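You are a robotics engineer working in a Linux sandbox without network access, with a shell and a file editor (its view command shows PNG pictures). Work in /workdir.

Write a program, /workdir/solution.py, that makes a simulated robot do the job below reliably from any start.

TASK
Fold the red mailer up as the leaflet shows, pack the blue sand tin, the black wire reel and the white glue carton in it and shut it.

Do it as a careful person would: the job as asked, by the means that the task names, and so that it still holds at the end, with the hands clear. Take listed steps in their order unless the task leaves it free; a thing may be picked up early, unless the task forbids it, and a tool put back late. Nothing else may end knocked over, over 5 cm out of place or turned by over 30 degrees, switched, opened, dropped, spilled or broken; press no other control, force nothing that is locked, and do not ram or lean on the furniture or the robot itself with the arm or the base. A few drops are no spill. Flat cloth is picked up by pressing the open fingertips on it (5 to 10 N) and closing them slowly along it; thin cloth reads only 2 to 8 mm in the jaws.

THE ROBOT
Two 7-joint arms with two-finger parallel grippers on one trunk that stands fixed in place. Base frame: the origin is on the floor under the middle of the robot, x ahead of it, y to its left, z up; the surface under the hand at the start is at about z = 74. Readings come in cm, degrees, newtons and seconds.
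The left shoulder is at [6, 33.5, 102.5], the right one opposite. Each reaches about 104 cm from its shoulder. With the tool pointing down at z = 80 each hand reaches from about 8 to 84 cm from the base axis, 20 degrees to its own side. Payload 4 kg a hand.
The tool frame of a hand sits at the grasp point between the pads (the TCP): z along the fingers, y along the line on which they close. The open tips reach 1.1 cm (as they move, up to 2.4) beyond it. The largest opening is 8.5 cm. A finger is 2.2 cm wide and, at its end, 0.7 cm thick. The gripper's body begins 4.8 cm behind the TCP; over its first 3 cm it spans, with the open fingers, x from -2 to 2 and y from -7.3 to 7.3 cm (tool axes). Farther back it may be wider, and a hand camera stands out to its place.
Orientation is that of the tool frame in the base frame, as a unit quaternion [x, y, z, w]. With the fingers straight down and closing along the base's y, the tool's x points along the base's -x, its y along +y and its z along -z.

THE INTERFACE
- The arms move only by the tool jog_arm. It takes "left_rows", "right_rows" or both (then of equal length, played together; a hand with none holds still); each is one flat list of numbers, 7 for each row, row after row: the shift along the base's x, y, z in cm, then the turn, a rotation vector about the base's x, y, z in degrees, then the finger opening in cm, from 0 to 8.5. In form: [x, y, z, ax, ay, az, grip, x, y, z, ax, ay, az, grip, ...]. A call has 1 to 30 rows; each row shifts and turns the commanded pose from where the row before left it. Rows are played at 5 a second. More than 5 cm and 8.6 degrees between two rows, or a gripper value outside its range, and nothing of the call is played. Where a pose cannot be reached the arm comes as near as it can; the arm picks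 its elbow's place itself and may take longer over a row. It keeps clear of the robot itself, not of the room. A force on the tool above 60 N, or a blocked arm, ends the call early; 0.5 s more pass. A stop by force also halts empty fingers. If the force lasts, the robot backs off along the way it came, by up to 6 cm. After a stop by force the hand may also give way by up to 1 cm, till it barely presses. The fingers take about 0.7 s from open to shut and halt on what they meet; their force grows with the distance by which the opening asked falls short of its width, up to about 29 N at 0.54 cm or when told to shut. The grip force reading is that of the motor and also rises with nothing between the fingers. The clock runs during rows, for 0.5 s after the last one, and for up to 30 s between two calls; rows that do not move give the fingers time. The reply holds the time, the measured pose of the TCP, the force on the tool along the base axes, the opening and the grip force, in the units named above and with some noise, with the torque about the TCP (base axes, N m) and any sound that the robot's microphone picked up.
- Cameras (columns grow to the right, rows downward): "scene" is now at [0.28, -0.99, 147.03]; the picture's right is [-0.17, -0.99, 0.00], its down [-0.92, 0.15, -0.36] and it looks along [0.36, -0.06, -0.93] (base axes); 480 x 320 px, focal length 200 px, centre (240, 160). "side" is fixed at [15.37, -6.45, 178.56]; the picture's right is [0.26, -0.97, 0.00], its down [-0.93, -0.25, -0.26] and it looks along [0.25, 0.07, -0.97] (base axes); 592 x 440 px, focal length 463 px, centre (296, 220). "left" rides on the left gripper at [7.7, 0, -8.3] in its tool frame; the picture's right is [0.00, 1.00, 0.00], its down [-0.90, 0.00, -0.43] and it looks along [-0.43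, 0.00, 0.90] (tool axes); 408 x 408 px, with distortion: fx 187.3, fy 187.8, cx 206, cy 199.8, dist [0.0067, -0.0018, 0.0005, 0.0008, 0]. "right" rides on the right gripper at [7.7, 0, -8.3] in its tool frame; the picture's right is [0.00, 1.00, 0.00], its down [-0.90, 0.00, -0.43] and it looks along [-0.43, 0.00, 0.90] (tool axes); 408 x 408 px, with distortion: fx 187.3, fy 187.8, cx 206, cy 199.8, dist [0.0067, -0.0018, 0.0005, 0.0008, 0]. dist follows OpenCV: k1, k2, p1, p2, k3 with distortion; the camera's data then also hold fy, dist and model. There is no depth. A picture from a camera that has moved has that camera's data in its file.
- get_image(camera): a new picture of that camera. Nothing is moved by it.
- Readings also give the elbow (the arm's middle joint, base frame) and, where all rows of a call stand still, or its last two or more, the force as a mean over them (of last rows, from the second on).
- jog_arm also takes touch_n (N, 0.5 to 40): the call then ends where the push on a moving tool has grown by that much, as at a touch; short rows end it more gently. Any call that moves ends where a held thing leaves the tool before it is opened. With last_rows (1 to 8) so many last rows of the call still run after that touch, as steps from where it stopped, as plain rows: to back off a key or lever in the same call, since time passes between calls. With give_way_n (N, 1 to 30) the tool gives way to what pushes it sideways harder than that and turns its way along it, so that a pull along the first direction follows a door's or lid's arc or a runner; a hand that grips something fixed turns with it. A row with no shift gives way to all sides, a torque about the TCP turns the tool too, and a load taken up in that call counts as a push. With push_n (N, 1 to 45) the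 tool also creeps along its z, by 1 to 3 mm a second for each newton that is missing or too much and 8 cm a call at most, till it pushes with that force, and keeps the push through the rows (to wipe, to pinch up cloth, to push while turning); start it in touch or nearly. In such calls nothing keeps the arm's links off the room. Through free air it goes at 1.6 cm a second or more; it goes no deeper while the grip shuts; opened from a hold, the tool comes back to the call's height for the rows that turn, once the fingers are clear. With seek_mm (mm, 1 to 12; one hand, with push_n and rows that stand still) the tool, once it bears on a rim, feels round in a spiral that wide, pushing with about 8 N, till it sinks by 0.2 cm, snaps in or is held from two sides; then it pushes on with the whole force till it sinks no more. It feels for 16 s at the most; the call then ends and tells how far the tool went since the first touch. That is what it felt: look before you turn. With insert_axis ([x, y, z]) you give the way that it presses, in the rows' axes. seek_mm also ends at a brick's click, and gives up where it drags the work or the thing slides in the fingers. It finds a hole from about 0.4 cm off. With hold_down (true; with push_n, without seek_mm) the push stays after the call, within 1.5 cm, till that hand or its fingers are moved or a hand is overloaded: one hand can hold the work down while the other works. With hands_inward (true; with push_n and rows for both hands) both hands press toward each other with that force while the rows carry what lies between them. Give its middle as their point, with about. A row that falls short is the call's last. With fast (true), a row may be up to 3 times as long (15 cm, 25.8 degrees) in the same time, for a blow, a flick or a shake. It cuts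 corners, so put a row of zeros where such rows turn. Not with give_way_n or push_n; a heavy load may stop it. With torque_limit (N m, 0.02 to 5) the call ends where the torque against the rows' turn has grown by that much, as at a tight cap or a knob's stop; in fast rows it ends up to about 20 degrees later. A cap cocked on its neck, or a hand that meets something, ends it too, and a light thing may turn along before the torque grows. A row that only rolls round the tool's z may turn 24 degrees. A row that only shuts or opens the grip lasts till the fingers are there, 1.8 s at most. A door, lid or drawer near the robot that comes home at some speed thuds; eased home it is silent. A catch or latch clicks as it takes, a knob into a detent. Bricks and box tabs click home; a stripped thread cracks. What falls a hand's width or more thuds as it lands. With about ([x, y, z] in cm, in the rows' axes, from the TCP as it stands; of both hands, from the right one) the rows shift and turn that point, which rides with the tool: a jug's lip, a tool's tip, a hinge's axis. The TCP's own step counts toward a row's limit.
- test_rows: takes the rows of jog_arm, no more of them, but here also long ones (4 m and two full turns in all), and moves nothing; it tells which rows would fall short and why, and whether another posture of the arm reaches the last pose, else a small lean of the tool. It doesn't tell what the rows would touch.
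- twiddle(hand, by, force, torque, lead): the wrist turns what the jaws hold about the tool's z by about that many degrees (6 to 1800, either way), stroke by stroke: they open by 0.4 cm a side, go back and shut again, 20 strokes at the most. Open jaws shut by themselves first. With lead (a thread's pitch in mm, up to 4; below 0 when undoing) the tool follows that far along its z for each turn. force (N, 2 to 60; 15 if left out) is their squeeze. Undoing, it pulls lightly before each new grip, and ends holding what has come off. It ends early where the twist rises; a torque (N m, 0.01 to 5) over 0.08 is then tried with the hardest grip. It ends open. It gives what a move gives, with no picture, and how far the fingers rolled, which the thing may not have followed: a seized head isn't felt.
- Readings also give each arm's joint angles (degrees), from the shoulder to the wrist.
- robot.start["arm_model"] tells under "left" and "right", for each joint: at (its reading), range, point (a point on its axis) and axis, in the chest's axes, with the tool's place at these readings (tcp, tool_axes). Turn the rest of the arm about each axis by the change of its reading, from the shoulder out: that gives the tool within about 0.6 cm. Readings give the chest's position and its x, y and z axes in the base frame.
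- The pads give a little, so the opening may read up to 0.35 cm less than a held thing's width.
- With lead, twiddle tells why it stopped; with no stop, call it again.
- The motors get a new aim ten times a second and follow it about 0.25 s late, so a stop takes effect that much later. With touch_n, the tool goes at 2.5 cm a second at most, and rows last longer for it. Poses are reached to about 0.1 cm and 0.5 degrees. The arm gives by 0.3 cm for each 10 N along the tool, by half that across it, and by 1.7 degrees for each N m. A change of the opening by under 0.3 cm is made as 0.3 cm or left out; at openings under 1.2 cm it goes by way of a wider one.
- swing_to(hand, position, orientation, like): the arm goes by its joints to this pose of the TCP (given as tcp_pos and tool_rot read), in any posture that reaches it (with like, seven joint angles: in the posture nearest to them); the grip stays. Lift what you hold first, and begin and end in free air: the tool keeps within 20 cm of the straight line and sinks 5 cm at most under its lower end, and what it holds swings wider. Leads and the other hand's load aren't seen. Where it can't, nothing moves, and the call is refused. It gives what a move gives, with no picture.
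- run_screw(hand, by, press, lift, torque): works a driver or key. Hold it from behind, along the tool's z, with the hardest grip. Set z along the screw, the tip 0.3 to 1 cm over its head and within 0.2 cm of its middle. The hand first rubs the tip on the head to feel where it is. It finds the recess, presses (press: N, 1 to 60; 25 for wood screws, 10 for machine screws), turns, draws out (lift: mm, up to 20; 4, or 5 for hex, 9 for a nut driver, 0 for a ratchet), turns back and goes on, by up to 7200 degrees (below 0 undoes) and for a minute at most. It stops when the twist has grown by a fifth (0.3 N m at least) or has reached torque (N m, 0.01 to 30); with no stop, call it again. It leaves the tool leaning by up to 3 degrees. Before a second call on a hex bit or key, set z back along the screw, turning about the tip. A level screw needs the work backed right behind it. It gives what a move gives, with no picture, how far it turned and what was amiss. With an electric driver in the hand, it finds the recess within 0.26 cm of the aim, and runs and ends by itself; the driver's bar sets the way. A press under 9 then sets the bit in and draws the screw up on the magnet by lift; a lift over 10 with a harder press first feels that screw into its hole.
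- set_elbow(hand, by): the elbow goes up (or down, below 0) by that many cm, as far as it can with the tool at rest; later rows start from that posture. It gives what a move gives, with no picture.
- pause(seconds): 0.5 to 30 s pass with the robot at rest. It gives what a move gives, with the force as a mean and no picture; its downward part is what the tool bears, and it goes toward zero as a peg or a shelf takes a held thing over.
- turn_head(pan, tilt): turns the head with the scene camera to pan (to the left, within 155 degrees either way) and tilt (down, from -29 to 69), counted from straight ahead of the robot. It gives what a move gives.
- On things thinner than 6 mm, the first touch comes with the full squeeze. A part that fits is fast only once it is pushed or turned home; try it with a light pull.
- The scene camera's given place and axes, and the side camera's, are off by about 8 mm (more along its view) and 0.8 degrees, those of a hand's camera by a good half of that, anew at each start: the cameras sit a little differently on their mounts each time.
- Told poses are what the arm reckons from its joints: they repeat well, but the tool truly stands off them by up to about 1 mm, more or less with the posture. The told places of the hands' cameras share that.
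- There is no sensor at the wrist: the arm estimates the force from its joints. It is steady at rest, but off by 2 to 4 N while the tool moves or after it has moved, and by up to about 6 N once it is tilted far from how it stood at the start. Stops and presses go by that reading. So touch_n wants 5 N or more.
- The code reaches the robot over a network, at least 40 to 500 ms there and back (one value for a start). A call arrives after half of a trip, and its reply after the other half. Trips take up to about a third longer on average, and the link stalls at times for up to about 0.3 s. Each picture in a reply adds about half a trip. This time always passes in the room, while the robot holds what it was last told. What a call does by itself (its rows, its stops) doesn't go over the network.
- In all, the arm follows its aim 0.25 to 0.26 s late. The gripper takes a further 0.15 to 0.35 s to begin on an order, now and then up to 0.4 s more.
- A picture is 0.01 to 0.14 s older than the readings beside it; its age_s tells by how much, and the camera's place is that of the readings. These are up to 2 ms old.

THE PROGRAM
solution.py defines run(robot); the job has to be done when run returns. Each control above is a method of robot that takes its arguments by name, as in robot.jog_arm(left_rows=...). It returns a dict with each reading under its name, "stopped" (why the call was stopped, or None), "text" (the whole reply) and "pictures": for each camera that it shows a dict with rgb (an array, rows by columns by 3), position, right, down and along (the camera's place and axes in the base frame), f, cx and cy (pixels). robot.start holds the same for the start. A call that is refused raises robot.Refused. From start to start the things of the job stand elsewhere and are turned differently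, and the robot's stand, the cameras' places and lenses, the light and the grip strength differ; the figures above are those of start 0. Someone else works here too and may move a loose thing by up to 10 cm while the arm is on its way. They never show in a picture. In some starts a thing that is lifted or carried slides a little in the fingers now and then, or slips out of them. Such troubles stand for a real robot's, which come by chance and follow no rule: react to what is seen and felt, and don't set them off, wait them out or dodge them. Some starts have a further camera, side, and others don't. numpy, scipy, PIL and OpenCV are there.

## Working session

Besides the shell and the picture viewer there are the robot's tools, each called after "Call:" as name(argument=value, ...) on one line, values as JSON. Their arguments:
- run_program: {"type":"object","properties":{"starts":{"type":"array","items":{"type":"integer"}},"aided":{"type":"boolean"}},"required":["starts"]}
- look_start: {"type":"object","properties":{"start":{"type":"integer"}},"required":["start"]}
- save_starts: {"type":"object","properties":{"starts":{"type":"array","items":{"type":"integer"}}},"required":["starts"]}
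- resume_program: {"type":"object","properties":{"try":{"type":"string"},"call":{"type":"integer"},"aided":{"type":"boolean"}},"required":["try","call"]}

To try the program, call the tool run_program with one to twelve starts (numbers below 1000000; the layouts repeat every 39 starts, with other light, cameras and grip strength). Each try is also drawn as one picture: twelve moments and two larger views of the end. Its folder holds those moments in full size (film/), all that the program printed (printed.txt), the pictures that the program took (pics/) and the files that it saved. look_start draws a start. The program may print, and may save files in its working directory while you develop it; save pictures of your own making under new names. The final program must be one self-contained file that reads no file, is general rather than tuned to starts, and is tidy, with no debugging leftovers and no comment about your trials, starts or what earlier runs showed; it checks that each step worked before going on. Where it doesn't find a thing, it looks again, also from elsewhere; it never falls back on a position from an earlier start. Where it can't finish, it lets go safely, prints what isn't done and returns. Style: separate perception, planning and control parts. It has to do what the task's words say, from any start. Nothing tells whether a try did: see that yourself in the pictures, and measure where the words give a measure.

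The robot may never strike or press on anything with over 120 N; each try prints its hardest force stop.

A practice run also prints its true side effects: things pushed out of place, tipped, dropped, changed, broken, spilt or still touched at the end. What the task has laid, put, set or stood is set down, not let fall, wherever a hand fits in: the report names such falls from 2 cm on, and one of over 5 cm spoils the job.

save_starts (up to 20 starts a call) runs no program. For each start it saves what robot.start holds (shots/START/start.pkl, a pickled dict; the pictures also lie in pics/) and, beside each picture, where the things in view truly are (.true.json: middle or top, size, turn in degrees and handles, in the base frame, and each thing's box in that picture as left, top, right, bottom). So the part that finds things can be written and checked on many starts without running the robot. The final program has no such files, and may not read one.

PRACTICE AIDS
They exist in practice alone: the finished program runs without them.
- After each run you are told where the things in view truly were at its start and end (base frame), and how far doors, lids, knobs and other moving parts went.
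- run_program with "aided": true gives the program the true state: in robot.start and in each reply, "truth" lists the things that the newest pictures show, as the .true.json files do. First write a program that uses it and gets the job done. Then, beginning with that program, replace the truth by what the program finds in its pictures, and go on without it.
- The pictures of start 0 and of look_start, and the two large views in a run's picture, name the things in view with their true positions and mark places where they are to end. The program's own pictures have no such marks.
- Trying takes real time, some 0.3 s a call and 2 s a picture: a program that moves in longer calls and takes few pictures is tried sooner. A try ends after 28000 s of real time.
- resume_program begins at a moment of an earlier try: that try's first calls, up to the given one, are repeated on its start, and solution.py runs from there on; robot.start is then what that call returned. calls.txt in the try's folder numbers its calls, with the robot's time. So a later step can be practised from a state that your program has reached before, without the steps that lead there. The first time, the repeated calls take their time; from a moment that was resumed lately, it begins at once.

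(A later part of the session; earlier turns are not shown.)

```bash
cd /workdir; cat src/c_plan.py | head -330
```

```text
# ======================================================================================
# Planning
# ======================================================================================

FINGER_SIDE, FINGER_BACK = 1.1, 0.6     # from the middle of the shut tips to their faces
WRIST = 31.0                            # behind the TCP
SHOULDERS = {hand: np.array([6.0, 33.5 * sign, 102.5]) for hand, sign in HANDS.items()}
EASY_REACH = 28.0, 70.0                 # from shoulder to wrist
UPPER_ARM, FOREARM = 42.0, 31.4
PLATE = 18.2                            # the least x for a finger on the table, ahead of the robot's plate
LOW_GRIP, HIGH_GRIP = 2.3, 3.5          # on the front wall of the empty and of the packed mailer
DEEP = -4.0                             # an aim under the table, for a hand that stops by its force
CLEAR = 8.0                             # the height at which the goods pass over the walls

Pose = namedtuple('Pose', 'hand place axes grip')
Berth = namedtuple('Berth', 'x y tilt lean')
BERTHS = {'blue sand tin': Berth(2.3, -3.9, 8, 12),
          'black wire reel': Berth(2.3, 2.7, -2, 12),
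          'white glue carton': Berth(-2.7, 0.0, 0, -5)}


class Move:
    """Paths that the hands follow together, waypoint by waypoint, in rows of at most step cm and turn degrees.

    It ends with a wait of so many seconds. With touch, meeting that force is a trouble; with laden, losing
    what the fingers hold is one. With press, the hand goes no further than where it bears that force.
    With till, the move is left out once the fingers have shut to that opening.
    """

    def __init__(self, *paths, step=4.0, turn=8.0, wait=0.0, touch=None, laden=False, press=None, till=0.0):
        self.paths = [[path] if isinstance(path, Pose) else path for path in paths]
        self.step, self.turn, self.wait = step, turn, wait
        self.touch, self.laden, self.press, self.till = touch, laden, press, till


def tool_axes(turn, lean):
    """Fingers down, the camera turned away from +x, and the wrist leant toward +x and +y."""
    return turn_about(X, -lean[1]) @ turn_about(Y, lean[0]) @ turn_about(Z, turn) @ turn_about(X, 180)


def tip_reach(grip):
    """How far the fingertips stand beyond the TCP at this opening."""
    return np.sqrt(5.75 ** 2 - (grip / 2 - 0.57) ** 2) - 3.32


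def leading_corner(axes, way):
    """From the middle of the shut tips to their corner that leads when they move this way."""
    return axes[:, :2] @ (np.clip(6 * (way @ axes[:, :2]), -1, 1) * (FINGER_SIDE, FINGER_BACK))


class Frame:
    """Makes a hand's poses from places of its fingertips in the mailer's frame.

    Unless told otherwise, the frame is mirrored so that +y is the side of the mailer next to that hand.
    """

    def __init__(self, mailer, hand, mirror=None):
        self.hand = hand
        self.mirror = mirror or HANDS[hand] * (1 if abs(wrapped(mailer['heading'])) < 90 else -1)
        self.origin = np.array([mailer['x'], mailer['y'], TABLE])
        self.axes = turn_about(Z, mailer['heading'])

    def __call__(self, tip, turn=0, lean=(0, 0), grip=0.0, lead=None, pitch=0):
        """With lead, tip is the place of the corner that leads that way; pitch turns the tool about y."""
        axes = turn_about(Y, pitch) @ tool_axes(turn, lean)
        tip = np.asarray(tip, float) - (0 if lead is None else leading_corner(axes, lead))
        flip = np.diag([1, self.mirror, 1])
        axes = self.axes @ flip @ axes @ flip
        return Pose(self.hand, self.origin + self.axes @ flip @ tip - tip_reach(grip) * axes[:, 2], axes, grip)


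def reach_margin(poses):
    """By how much the worst of these poses lies within easy reach, the upper arm short of upright."""
    wrists = np.array([pose.place - WRIST * pose.axes[:, 2] - SHOULDERS[pose.hand] for pose in poses])
    spans, from_above = np.linalg.norm([wrists, wrists - UPPER_ARM * Z], axis=2)
    return min(spans.min() - EASY_REACH[0], EASY_REACH[1] - spans.max(), from_above.min() - FOREARM - 8)


def easier(plan):
    """Of the plans for the two hands, the one that the arms reach better."""
    return max((list(plan(hand)) for hand in HANDS), key=lambda moves: reach_margin(poses_of(moves)))


def lookout(spot, hand, turn=0, outward=35, distance=30.0):
    """A pose from which the hand's camera sees a spot, leant ahead or back as far as the arm needs it."""
    at = Frame({**spot, 'heading': 0}, hand)
    poses = [at(4 * Z - distance * tool_axes(turn, (ahead, outward))[:, 2], turn, (ahead, outward))
             for ahead in sorted(range(-35, 21, 5), key=abs)]
    return max(poses, key=lambda pose: min(reach_margin([pose]), 0))


def poses_of(moves):
    return [pose for move in moves for path in move.paths for pose in path]


def work_place(room, heading):
    """Where on the table the arms reach the mailer well, and its flaps have room."""
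    behind = LID_REACH + 2 if heading == 0 else WIDTH
    ahead = WIDTH + 1 if heading == 270 else DEPTH + 1
    return {'x': max(min(49.0, room.far - behind), room.near + ahead),
            'y': max(room.right + FLAP_REACH + 2.5, 12.0), 'heading': heading}


def within_reach(place, y_limit, poses):
    """The place, moved toward y_limit as far as the arms need it to reach the poses that go with it."""
    places = [{**place, 'y': y} for y in np.linspace(place['y'], y_limit, 7)]
    return max(places, key=lambda place: min(reach_margin(poses(place)), 0))


def packing_place(room):
    return within_reach(work_place(room, 180), room.right + 16,
                        lambda place: [pose for name in GOODS for pose in way_in(place, name, 0)])


def shutting_place(room):
    return within_reach(work_place(room, 270), 24, lambda place: poses_of(shut_lid(place)))


# ---------------------------------------------------------------- front and back wall

def bear_down(pose, force):
    """Presses on the card with a force, however much the arm gives where it stands."""
    return Move(pose, step=0.25, press=force)


def on_base(at, x, z=DEEP):
    """The pose that holds the base down, in line with the push on the front wall."""
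    return at((x, 2.5, z), lean=(10, 40), lead=-Z)


def edge_is_free(mailer):
    """Whether a finger can stand on the table in front of the blank, clear of the robot's own plate."""
    return all(Frame(mailer, hand)((-13.3, -2.5, 0)).place[0] > PLATE for hand in HANDS)


def draw_away(mailer):
    """Presses on the blank and draws it away from the robot and the goods; it follows about half of the way."""
    at = Frame({**mailer, 'heading': 0}, 'left')
    yield Move([at((-1, -4, z), lean=(10, 20), lead=-Z) for z in (10, 0.8)])
    yield Move([at((x, y, -0.5), lean=(10, 20), lead=-Z) for x, y in ((-1, -4), (-1, 1), (3, 6))], step=1)
    yield Move([at((3, 6, z), lean=(10, 20), lead=-Z) for z in (0.8, 10)])


def lift_front_wall(mailer, hand, squeeze):
    """Holds the base down, and lifts the front wall by friction on its edge until the crease gives."""
    at, aid = Frame(mailer, hand), Frame(mailer, OTHER[hand])

    def on_edge(angle, depth, lean, height=SKIN + 0.08):
        (c, s), (u, v) = cos_sin(angle), cos_sin(lean)
        x = -DEPTH - (END_WALL - depth) * c - FINGER_SIDE * u + height * v
        z = SKIN + (END_WALL - depth * (angle > 20)) * s - FINGER_SIDE * v - height * u
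        return at((x, -2.5, z), lean=(-lean, 0))

    yield Move([at((-13.3, -2.5, z)) for z in (10, 0.8)], [on_base(aid, 2, z) for z in (10, 0.8)])
    yield Move(at((-13.1, -2.5, -0.05)), on_base(aid, 1.4, -0.7), step=0.6)
    yield bear_down(on_base(aid, 1.4), 38)
    yield Move([on_edge(0, 0, 0), on_edge(0, squeeze, 1.5 * squeeze)],
               [on_base(aid, 1.4), on_base(aid, 1.4 - 0.4 * squeeze)], step=0.4)
    yield Move([on_edge(angle, depth, lean) for angle, depth, lean in (
        (2, squeeze, 7), (4, squeeze, 12), (6, squeeze, 16), (9, squeeze, 18), (13, squeeze, 18), (18, squeeze, 18),
        (25, squeeze, 16), (32, squeeze, 14), (40, 1.8, 10), (50, 1.4, 5), (58, 1.0, 0))], step=0.3, turn=2.5, wait=1)
    yield Move([at((-13, -2.5, 4.7)), at((-13, -2.5, 5)), at((-12, 5, 14))],
               [on_base(aid, 1.4, z) for z in (DEEP, 0.8, 10)])


def fold_front_wall(mailer, hand):
    """Presses the front wall so far over the base that it springs back to upright."""
    at, aid = Frame(mailer, hand), Frame(mailer, OTHER[hand])

    def on_edge(angle, depth=0.8, drop=1.3):
        c, s = cos_sin(angle)
        return at((-DEPTH - (END_WALL - depth) * c - FINGER_SIDE, 5, END_WALL * s - drop))

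    def on_face(angle, depth=0.2):
        c, s = cos_sin(angle)
        push = np.array([s, 0, c])
        return at((-DEPTH - 4.7 * c, 5, SKIN + 4.7 * s) + (depth - SKIN) * push, lead=push)

    yield Move([at((-13.6, 5, z)) for z in (10, 0.8)], [on_base(aid, 2, z) for z in (10, 0.8)])
    yield Move(at((-13.4, 5, 0.2)), on_base(aid, 1.4, -0.7), step=0.6)
    yield bear_down(on_base(aid, 1.4), 27)
    yield Move([on_edge(12, 0.7, 1.05), *map(on_edge, range(22, 93, 10)), *map(on_face, range(100, 151, 10))])
    yield Move([on_face(160), on_face(165, 1.3)], step=0.4, press=30, wait=6)
    yield Move([*map(on_face, range(150, 89, -10)), at((-9.5, 5, 4.7)), at((-9.5, 7, 13))])
    yield Move([on_base(aid, 1.4, 0.8), on_base(aid, 2, 12)])


def front_wall_middle(mailer):
    """Where open fingers come down to have the front wall between them, however it leans or the base is rocked."""
    base, wall = mailer['base'], mailer['base'] + mailer['front wall']
    return DEPTH - 2 * DEPTH * cos_sin(base)[0] - 0.7 * END_WALL * cos_sin(wall)[0]


def crease_back_wall(mailer, hand):
    """Holds the back wall down, and swings the base up by the front wall until the crease gives."""
    at, aid = Frame(mailer, hand), Frame(mailer, OTHER[hand])

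    def on_back_wall(y, z):
        return aid((9.8, y, z), lean=(0, 35), lead=-Z)

    def swung(angle):
        (c, s), (u, v) = cos_sin(angle), cos_sin(angle / 4)
        return at((DEPTH - 2 * DEPTH * c + 2.06 * v, 3, SKIN + 2 * DEPTH * s + 2.06 * u), -90, (angle / 4, 0))

    yield Move(at((front_wall_middle(mailer), 3, 12), -90, grip=5), on_back_wall(12, 14))
    yield Move(at((front_wall_middle(mailer), 3, 3.5), -90, grip=5), touch=15)
    yield Move(swung(0), on_back_wall(9, 6), wait=0.8)
    yield Move([on_back_wall(5, z) for z in (4, 0.8, -0.9)])
    yield Move([swung(angle) for angle in range(10, 71, 10)], wait=3, laden=True)
    yield Move([on_back_wall(5, 1), on_back_wall(18, 8), on_back_wall(22, 16)], laden=True)
    yield Move([swung(angle) for angle in range(60, -1, -10)], laden=True)
    yield Move(at((-DEPTH, 3, 3.5), -90, grip=4), wait=0.4)
    yield Move(at((-DEPTH, 5, 13), -90, grip=4))


def behind_lid(at, angle, radius=12.2, y=11.2, lean=55, turn=-80, depth=0.0):
    """The pose that pushes the lid and back wall, raised by this angle, from behind; at first by a wing."""
    c, s = cos_sin(angle)
    push, lean = np.array([-s, 0, c]), (-8 * (lean > 25), lean)
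    depth -= SKIN + leading_corner(tool_axes(turn, lean), push) @ push
    return at((DEPTH + radius * c, y, SKIN + radius * s) + depth * push, turn, lean)


def raise_back_wall(mailer, hand):
    """Holds the base down, and sweeps the lid up from below a wing."""
    at, aid = Frame(mailer, hand), Frame(mailer, OTHER[hand])

    def beside_wall(z):
        return aid((-2, 7.5, z), 90, (-5, 33), lead=-Z)

    yield Move([at((0, 22, 16), -90, (-8, 30)), at((17, 20, 8), -90, (-8, 55)), at((17.5, 17, 1.8), -90, (-8, 55))],
               [aid((-2, 16, 16), 90, (0, 30)), *map(beside_wall, (10, 0.8, -0.5))])
    yield bear_down(beside_wall(DEEP), 24)
    yield Move([at((17.5, 10.8, 1.8), -90, (-8, 55)), *(behind_lid(at, angle) for angle in range(20, 109, 8))], wait=2)
    yield Move([*(behind_lid(at, angle) for angle in range(100, 39, -10)), behind_lid(at, 40, y=20)])
    yield Move([behind_lid(at, 45, y=22), at((2, 24, 20), -60, (0, 35))], [beside_wall(3), beside_wall(12)])


def fold_back_wall(mailer, hand):
    """Holds a side flap down, slides down behind the lid, and presses the back wall over the base."""
    at, aid = Frame(mailer, hand), Frame(mailer, OTHER[hand])

    def on_flap(z):
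        return aid((-2.5, 14.6, z), 90, (0, 35), 3.6, lead=-Z)

    way = [*(behind_lid(at, angle, turn=np.interp(angle, (70, 120), (-80, 0))) for angle in range(40, 126, 10)),
           behind_lid(at, 128, 8.3, 7.6, 42, 0), behind_lid(at, 132, 5.8, 5.5, 30, 0),
           *(behind_lid(at, angle, 4.3, 4, 15, 0) for angle in (135, 142, 150))]
    yield Move([at((2, 24, 20), -60, (0, 35)), behind_lid(at, 35, y=21), behind_lid(at, 35)],
               [on_flap(z) for z in (12, 1.2, -0.5)])
    yield bear_down(on_flap(DEEP), 27)
    yield Move(way, step=2.5)
    yield Move([behind_lid(at, 158, 4.2, 4, 15, 0), behind_lid(at, 165, 4.2, 4, 15, 0, 1.4)],
               step=0.4, press=30, wait=8)
    yield Move([*way[:2:-1], at((13, 20, 14), -60, (-8, 45))], step=2.5)
    yield Move(at((2, 24, 20), -40, (0, 30)), on_flap(12))


def carry(mailer, hand, goal, room, height):
    """Takes the mailer by its front wall to a goal; it turns where its flaps are clear of other things."""
    start, end = (np.array([place[key] for key in PLACE], float) for place in (mailer, goal))
    end[2] = start[2] + wrapped(end[2] - start[2] - 45) + 45
    x, y = max(start[0], min(end[0], room.far - FLAP_REACH - 2)), max(start[1], end[1])
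    stations = np.array([start, (start[0], y, start[2]), (x, y, start[2]), (x, y, end[2]), end])
    if abs(end[2] - start[2]) < 45:
        stations = stations[[0, 1, 4]]
    turn = min((-90, 90), key=lambda turn: abs(wrapped((start[2] + end[2]) / 2 + turn + 30 * HANDS[hand])))

    def held(place, lift=0.0, grip=0.0, x=-DEPTH):
        return Frame(dict(zip(PLACE, place)), hand, 1)((x, 0, height + lift), turn, grip=grip)

    sign = HANDS[OTHER[hand]]
    aside = {'x': end[0], 'y': sign * max(sign * start[1] + 5, sign * end[1] + 11)}
    wall = front_wall_middle(mailer)
    yield Move([held(start, 11, 4.5, -7), held(start, 5, 4.5, wall)], lookout(aside, OTHER[hand], outward=25))
    yield Move(held(start, 1.2, 4.5, wall), touch=15)
    yield Move(held(start, -0.1), wait=0.8)
    yield Move([held(place) for a, b in zip(stations, stations[1:])
                for place in np.linspace(a, b, 2 + int(abs(b[2] - a[2]) / 5))[1:]], step=2, turn=5, laden=True)
    yield Move(held(end, 1.0, 3.5), wait=0.6)
    yield Move([held(end, 5, 3.5), held(end, 11, 3.5, -7), lookout(goal, hand)])


# ---------------------------------------------------------------- ears and side walls

def on_front_wall(at, height, lift=0.0, grip=0.0, roll=0, x=-DEPTH):
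    """The pose that holds the front wall while the other hand works; open, it comes and goes along itself."""
    return at((x - max(lift - 11, 0) * 0.3, 2 + 0.3 * lift * (grip > 0), height + lift), 90, (0, 18 + roll), grip)


def take_hold(mailer, hand, height):
    at, wall = Frame(mailer, hand), front_wall_middle(mailer)
    yield Move([on_front_wall(at, height, lift, 4.5, x=wall) for lift in (22, 11, 5)])
    yield Move(on_front_wall(at, height, 1.2, 4.5, x=wall), touch=15)
    yield Move(on_front_wall(at, height), wait=0.8)


def let_go(mailer, hand, height):
    at = Frame(mailer, hand)
    yield Move(on_front_wall(at, height, 1.2, 3.5), wait=0.4)
    yield Move([on_front_wall(at, height, lift, 3.5) for lift in (11, 22)])


def fold_ears(mailer, hand):
    """Sweeps both ears of one side so far in that they spring back to the side wall's line.

    At the back ear the hand turns along with it, so that it passes the lid's wing with its narrow side.
    """
    at = Frame(mailer, hand)
    for end, lean, most_turn, y in ((1, (-18, 28), 140, 12.9), (-1, (0, 28), 90, 12.2)):
        def on_ear(angle):
            c, s = cos_sin(angle)
            push, turn = np.array([-end * c, -s, 0]), min(90 + angle, most_turn)
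            touch = (end * (DEPTH - 4.3 * s), EAR_CREASE + 4.3 * c, 1.5) - SKIN * push
            return at(touch - leading_corner(tool_axes(turn, lean), push) * (1, 1, 0), turn, lean)

        yield Move([at(tip, 90, lean) for tip in ((0, 20, 11), (end * 11.5, 18, 8), (end * 11.5, y, 1.5))], step=3)
        yield Move([on_ear(angle) for angle in np.linspace(0, 154, 16)], step=1.5, wait=5)
        yield Move([*map(on_ear, range(140, 59, -10)), at((0, 16, 4), 90, lean), at((0, 19, 10), 90, lean)], step=2)
    yield Move(at((-2, 22, 17), 150, (0, 25)))


def right_back_wall(at):
    """Nudges the back wall upright by a wing; till a side wall holds it, it may lean out and lift its ears."""
    def behind_wing(x, y):
        return at((x, y, 12.5), 150, (0, 55), lead=-X)

    yield Move([behind_wing(10, 20), behind_wing(10, 11.5)], step=3)
    yield Move(behind_wing(4.4, 11.5), step=1, wait=1)
```

```bash
cd /workdir; tail -n +331 src/c_plan.py
```

```text
    yield Move([behind_wing(7, 11.5), behind_wing(7, 19)], step=2)


def across_side(at, y, z, lean=0.0, grip=0.0, x=-0.5):
    """A pose whose fingers close across a side wall."""
    return at((x, y, z), 180, (0, lean), grip)


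def astride_side(at, angle, grip=None, radius=3.4):
    """The inner finger bears on the inner wall, which points this way; the outer one backs the outer wall."""
    c, s = cos_sin(angle)
    lean = min(20, (270 - angle) * 0.35)
    across = np.array(cos_sin(-lean))
    touch = (WIDTH, RIM) + WALL_TOP * np.array(cos_sin(min(angle, 182))) + radius * np.array([c, s])
    touch += SKIN * np.array([s, -c]) + FINGER_BACK * across * (angle < 180 - lean)
    grip = (WIDTH + 0.17 - touch[0]) / across[0] if grip is None else grip
    return across_side(at, *(touch + grip / 2 * across), lean, grip)


def scoop_side_flap(at, held):
    """Scoops a flat side flap up, which the holding hand raises a little, and bends it over the ears."""
    def corner(y, z, lean, x):
        u, v = cos_sin(lean)
        return across_side(at, y + FINGER_BACK * u, z - FINGER_BACK * v, lean, 0, x)

    def under_flap(angle):
        c, s = cos_sin(angle)
        radius = np.interp(angle, (65, 87), (10.9, 7.9))
        return corner(WIDTH + radius * c + SKIN * s, SKIN + radius * s - SKIN * c,
                      np.interp(angle, (15, 33), (36, 45)), np.interp(angle, (40, 80), (-3.5, -1.5)))

    def past_wall_top(angle, radius=1.4, lean=45):
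        c, s = cos_sin(91 + angle)
        radius += WALL_TOP
        return corner(WIDTH - 0.1 + radius * c + SKIN * s, RIM + radius * s - SKIN * c, lean, -1.5)

    yield Move(across_side(at, 24, 12, 30, 0, -3.5))
    yield Move(corner(22.5, 2.2, 36, -3.5), on_front_wall(held, LOW_GRIP, 2.5, roll=4), step=2)
    yield Move(corner(20.3, 2.2, 36, -3.5), step=1.5)
    yield Move(on_front_wall(held, LOW_GRIP), step=0.7)
    yield Move([under_flap(angle) for angle in (17, 25, 33, 41, 49, 57, 65, 72, 78, 83, 87, 90)], step=1.5)
    yield Move([past_wall_top(angle) for angle in range(10, 61, 10)], step=0.3, wait=0.6)
    yield Move([past_wall_top(60, 2.3, 35), astride_side(at, 148, 0)], step=0.5)
    yield Move([astride_side(at, 148, 0.6 * i) for i in range(1, 8)], wait=0.4)
    yield Move([astride_side(at, angle, 4.3) for angle in (160, 170, 180)], step=0.35, turn=3)


def catch_side_flap(at):
    """Takes a side flap that has sprung back curled between the open fingers, and stands it up again."""
    def under_wall(angle, radius=4.6, back=0.0):
        lean, grip = np.interp(angle, (50, 90), (45, 30)), 8.0
        (c, s), (u, v) = cos_sin(angle), cos_sin(lean)
        return across_side(at, WIDTH + radius * c + SKIN * s - grip / 2 * u + back * v,
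                           SKIN + radius * s - SKIN * c + grip / 2 * v + back * u, lean, grip)

    yield Move([under_wall(7, 7, back) for back in (12, 0)], step=2)
    yield Move([under_wall(angle) for angle in np.linspace(10, 90, 11)], step=0.8)
    yield Move([astride_side(at, 180, 8.0)._replace(place=under_wall(90).place), astride_side(at, 180, 4.3)],
               step=0.3, turn=3)


def pinch_side_wall(at):
    """Curls the inner wall down and pinches it shut; the hand rocks till the tabs have slid over the base."""
    def pinch(y, z, lean=0):
        return across_side(at, y, z, lean, 1.0)._replace(grip=0.0)

    yield Move([astride_side(at, angle) for angle in (190, 200, 210)], step=0.35, turn=3)
    yield Move([astride_side(at, angle, radius=np.interp(angle, (210, 250), (3.4, 4.9)))
                for angle in range(215, 251, 5)], step=0.25, turn=3)
    yield Move(across_side(at, 8.6, 1.15, 0, 1.8)._replace(grip=0.0), step=0.3, wait=0.8)
    for lean, enough in ((4, 0), (6, 1.15), (8, 1.15), (10, 1.15)):
        yield Move([pinch(8.8, 1.3, lean), pinch(9, 1.3), pinch(9, 1.15)], step=0.3, turn=2, wait=0.4, till=enough)
    yield Move(across_side(at, 9, 1.4, 0, 3.2), wait=0.6)
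    yield Move(across_side(at, 9, 8, 0, 3.2))


def roll_side_wall(mailer, hand, curled):
    """Rolls a side flap over the ears till its tabs are in their slots."""
    at = Frame(mailer, hand)
    if all(mailer[f'{side} outer wall'] < 80 for side in HANDS):
        yield from right_back_wall(at)
    yield from catch_side_flap(at) if curled else scoop_side_flap(at, Frame(mailer, OTHER[hand]))
    yield from pinch_side_wall(at)
    yield from seat_side_wall(mailer, hand, 0.0)


def seat_side_wall(mailer, hand, x):
    """Presses on the top of a rolled side wall, so that its tabs click into their slots."""
    at = Frame(mailer, hand)
    yield Move([at((x, 8.55, z), 180) for z in (10, 7)], step=2.5)
    yield Move(at((x, 8.55, 5.1), 180), step=0.3, wait=0.6)
    yield Move([at((x, 8.55, 10), 180), at((-2, 20, 18), 170, (0, 20))])


# ---------------------------------------------------------------- the goods

def item_pose(name, bottom, axes, grip):
    """The pose that holds an item with these axes at this place, leant as its berth needs it."""
    lean = BERTHS[name].lean
    tool = axes @ tool_axes(0, (lean, 0))
    tip = bottom + axes @ (-0.75 * np.tan(np.radians(lean)), 0, 1.1)
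    return Pose('right', tip - tip_reach(GOODS[name].length) * tool[:, 2], tool, grip)


def berth_place(mailer, name, x=None, y=None):
    """The middle of an item's berth, or of another place in the mailer's frame."""
    berth, at = BERTHS[name], Frame(mailer, 'right')
    return at.origin + at.axes @ (berth.x if x is None else x, berth.y if y is None else y, CARD)


def berth_pose(mailer, name, lift, grip, x=None, y=None):
    """The pose that holds an item over its berth, tilted so that the hand clears the side wall."""
    tilt = BERTHS[name].tilt
    lift += GOODS[name].length / 2 * abs(cos_sin(tilt)[1])
    axes = turn_about(Z, mailer['heading'] + 180) @ turn_about(X, tilt)
    return item_pose(name, berth_place(mailer, name, x, y) + lift * Z, axes, grip)


def grasp_pose(name, found, turn, lift=0.0):
    return item_pose(name, found.place + lift * Z, turn_about(Z, turn), min(GOODS[name].length + 1.8, 8.5))


def grasp_turn(name, found, neighbours):
    """The hand's turn for taking an item: within reach, clear of its neighbours, and not far from straight."""
    def merit(turn):
        pose = grasp_pose(name, found, turn, 4)
        tips = [found.place + sign * (pose.grip / 2 + 0.4) * pose.axes[:, 1] for sign in (-1, 1)]
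        gaps = [np.linalg.norm((tip - place)[:2]) for tip in tips for place in neighbours]
        margin = reach_margin([pose, *hover_poses(name, found, turn)])
        return min([5.0] + gaps) + min(margin, 0) - abs(turn - 20) / 150

    turns = range(-90, 151, 10) if GOODS[name].round else found.heading + np.array([-90, 90, 270])
    return max((turn for turn in turns if -95 <= turn <= 150), key=merit)


def search_spots(mailer, room):
    """Places to look for the goods from: beside the mailer first, then all round it."""
    x, y = room.near + 18, room.right - 10
    return [{'x': x + dx, 'y': y + dy} for dx, dy in ((0, 0), (8, -6), (-8, -6))] + [
        {'x': mailer['x'] + 8, 'y': mailer['y'] - 5}]


def raised(pose, lift):
    return pose._replace(place=pose.place + lift * Z)


def hover_poses(name, found, turn):
    """Two poses over an item, so far apart that their pictures tell how high it stands."""
    pose = grasp_pose(name, found, turn, 11)
    return [pose._replace(place=pose.place + shift * pose.axes[:, 1]) for shift in (-5, 5)]


def pick_up(name, pose, lift):
    shut = pose._replace(grip=GOODS[name].length - 0.5)
    yield Move(raised(pose, 3.5))
    yield Move(pose, step=0.6, touch=12)
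    yield Move(shut, wait=0.8)
    yield Move(raised(shut, lift), step=2, laden=True)


def way_in(mailer, name, grip):
    """The way of an item in over the side wall, well away from the lid, to above its berth."""
    return [berth_pose(mailer, name, CLEAR, grip, -2.7, 21), berth_pose(mailer, name, CLEAR, grip, -2.7),
            berth_pose(mailer, name, CLEAR, grip)]


def fetch(mailer, name, found, turn):
    """Takes an item from where it lies to above its berth."""
    yield from pick_up(name, grasp_pose(name, found, turn), TABLE + CLEAR - found.place[2])
    yield Move(way_in(mailer, name, GOODS[name].length - 0.5), step=3, laden=True)


def retake(mailer, name, found):
    """Lifts an item that has slipped into its berth, so that it can be set down properly."""
    pose = berth_pose(mailer, name, 0, GOODS[name].length + 1.0, *seen_from(mailer, found)[:2])
    yield Move(way_in(mailer, name, pose.grip), step=3)
    yield from pick_up(name, pose, 4)


def lower(pose):
    """Lowers a held item to where it is to stand, ever more slowly, feeling for what lies below."""
    lifts = 4, 3.4, 2.8, 2.2, *np.linspace(1.8, 0, 7)
    yield Move([raised(pose, lift) for lift in lifts], step=1, touch=10, laden=True)


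def release(mailer, name, pose):
    free = pose._replace(grip=GOODS[name].length + 0.6)
    yield Move(free, wait=0.6)
    yield Move([raised(free, 4), *way_in(mailer, name, free.grip)[::-1]], step=3)


def seen_from(mailer, found):
    """An item's x and y in the mailer's frame, and by how much it is turned from lying along y."""
    x, y, _ = (found.place - (mailer['x'], mailer['y'], 0)) @ turn_about(Z, mailer['heading'])
    return x, y, 0 if found.shape.round else (found.heading - mailer['heading']) % 180 - 90


def lies_in_berth(mailer, name, found):
    x, y, turn = seen_from(mailer, found)
    return np.hypot(x - BERTHS[name].x, y - BERTHS[name].y) < 0.7 and abs(turn) < 12


def lies_free(mailer, name, found):
    """Whether an item lies flat, and so far from the mailer that the fingers get round it."""
    x, y, _ = seen_from(mailer, found)
    return found.shape == GOODS[name] and (abs(x) > 12 or abs(y) > 17.5)


def draw_item(mailer, name, found):
    """Presses on a fallen item and draws it to its berth, or out ahead of the mailer; on edge, it tips over."""
    at = Frame(mailer, 'right', 1)
    x, y, turn = seen_from(mailer, found)
    start, top = np.array([x, y]), found.place[2] - TABLE + found.shape.height
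    way = (BERTHS[name][:2] if abs(x) < DEPTH and abs(y) < WIDTH else (-13, y)) - start
    grip = 1.5
    if found.shape == ON_EDGE[name]:
        sides = [np.array(cos_sin(turn + angle)) for angle in range(0, 360, 180 if GOODS[name].round else 90)]
        side = max(sides, key=way.dot)
        start, way, turn, grip = start + 0.6 * side, 4.5 * side, 0, 0.0

    def on_top(place, z, twist):
        return at((*place, z), 180 + np.clip(twist, -35, 35), (-12, 0), grip, lead=-Z)

    yield Move([on_top((-2.7, y), 26, 0), on_top(start, 12, turn), on_top(start, top + 0.9, turn)], step=3)
    yield bear_down(on_top(start, top - 0.9, turn), 9)
    yield Move(on_top(start + way, top - 0.9, 0), step=0.5, turn=3)
    yield Move([on_top(start + way, 12, 0), on_top((-4, y), 20, 0)], step=2)


# ---------------------------------------------------------------- the lid

def fold_tuck_flap(mailer, hand):
    """Grips the tuck flap from the side and bends it; the spring that is left will hold the lid shut."""
    at = Frame(mailer, hand)

    def on_flap(angle, y=6.0, grip=0.0):
        c, s = cos_sin(angle)
        return at((DEPTH - 3.2 * s, y, RIM + LID + 3.2 * c), 90, (0, 82), grip, pitch=-angle)

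    yield Move([at((3, 22, 22), 120, (0, 45), 5), on_flap(0, 14, 5)])
    yield Move(on_flap(0, 6, 5), step=2)
    yield Move(on_flap(0), wait=0.8)
    yield Move([on_flap(angle) for angle in np.linspace(8, 112, 14)], turn=6)
    yield Move([on_flap(angle) for angle in np.linspace(104, 60, 7)])
    yield Move(on_flap(60, grip=2.5), wait=0.6)
    yield Move([on_flap(60, 16, 2.5), at((6, 21, 20), 100, (0, 55))])


def fold_wing(mailer, hand):
    """Sweeps a wing in and pinches it against the lid, so that it springs back to square."""
    at = Frame(mailer, hand)
    u, v = cos_sin(70)

    def on_wing(angle, out=0.0):
        c, s = cos_sin(angle)
        x = DEPTH - 3.6 * s + SKIN * c + FINGER_BACK * np.clip((100 - angle) / 20, 0, 1)
        grip = min(4.3, DEPTH + 0.2 - x) if angle > 100 else 4.3
        y = WING_CREASE + 3.6 * c + SKIN * s + out
        return at((x + grip / 2, y + FINGER_SIDE * u, 10.3 - FINGER_SIDE * v), 90, (0, 70), grip)

    yield Move([at((7, 22, 17), 120, (0, 50)), on_wing(-25, 8), on_wing(-25)], step=3)
    yield Move([on_wing(angle) for angle in range(-10, 101, 10)], step=0.7)
    yield Move([on_wing(angle) for angle in np.linspace(107, 158, 8)], step=0.3, wait=4)
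    yield Move([*map(on_wing, (148, 138, 128, 118, 108, 100, 80)), on_wing(70, 4)], step=0.7)
    yield Move([on_wing(70, 9), at((0, 23, 18), 140, (0, 40))])


def shut_lid(mailer):
    """One finger on the lid and one on the tuck flap steer both in, while the other hand backs the mailer."""
    at, aid = Frame(mailer, 'left', 1), Frame(mailer, 'right', 1)

    def astride(gape, bend, on_lid, on_flap, slack=0.0, lift=0.0, spread=0.0):
        """The lid gapes and its flap is bent by these angles; the fingers touch them so far from their crease."""
        lid, flap = (np.array([-c, s]) for c, s in (cos_sin(gape), cos_sin(gape - bend)))
        crease = (DEPTH, RIM) + LID * lid
        upper = crease - on_lid * lid + SKIN * np.array([lid[1], -lid[0]])
        lower = crease + on_flap * flap + SKIN * np.array([flap[1], -flap[0]])
        across = (upper - lower) / np.linalg.norm(upper - lower)
        upper, lower = upper + slack * across, lower - spread * across
        x, z = (upper + lower) / 2
        lean = -np.degrees(np.arctan2(across[1], across[0]))
        return at((x, 0, z + lift), 90, (lean, 0), np.linalg.norm(upper - lower))

    def backing(x, z, lean=55):
        return aid((x, 0, z), 90, (lean, 0), lead=-X)

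    stages = np.array([(90, 55, 0.3, 3.9, 1.0, 1.5), (87, 65, 0.8, 3.9, 1.0, 0), (85, 85, 1.5, 3.9, 1.0, 0),
                       (85, 104, 2.5, 3.9, 0.3, 0), (70, 108, 2.8, 3.8, 0, 0), (50, 116, 3.2, 3.6, 0, 0),
                       (33, 124, 3.6, 3.2, 0, 0), (22, 120, 3.6, 2.7, 0, 0), (14, 110, 3.3, 1.9, 0, 0)])
    yield Move([backing(20, 16, 30), backing(12, 5), backing(DEPTH + SKIN, 3)], step=3)
    yield Move([astride(*stages[0, :5], 7), astride(*stages[0])], step=3)
    yield Move([astride(*stage) for a, b in zip(stages, stages[1:]) for stage in np.linspace(a, b, 7)[1:]],
               step=0.8, turn=4, wait=0.4)
    yield Move([astride(*stages[-1], 0.4 * i) for i in range(1, 9)], wait=0.4)
    yield Move([astride(gape, 96 + gape, 3.3, 1.2 + 0.05 * gape, spread=3.2) for gape in (11, 8, 5, 2, 0, -2, -4)],
               step=0.5, wait=4)
    yield Move([astride(-4, 92, 3.3, 1.0, lift=lift, spread=3.2) for lift in (1, 8)],
               [backing(8, 3.5), backing(20, 16, 30)], step=2)
```

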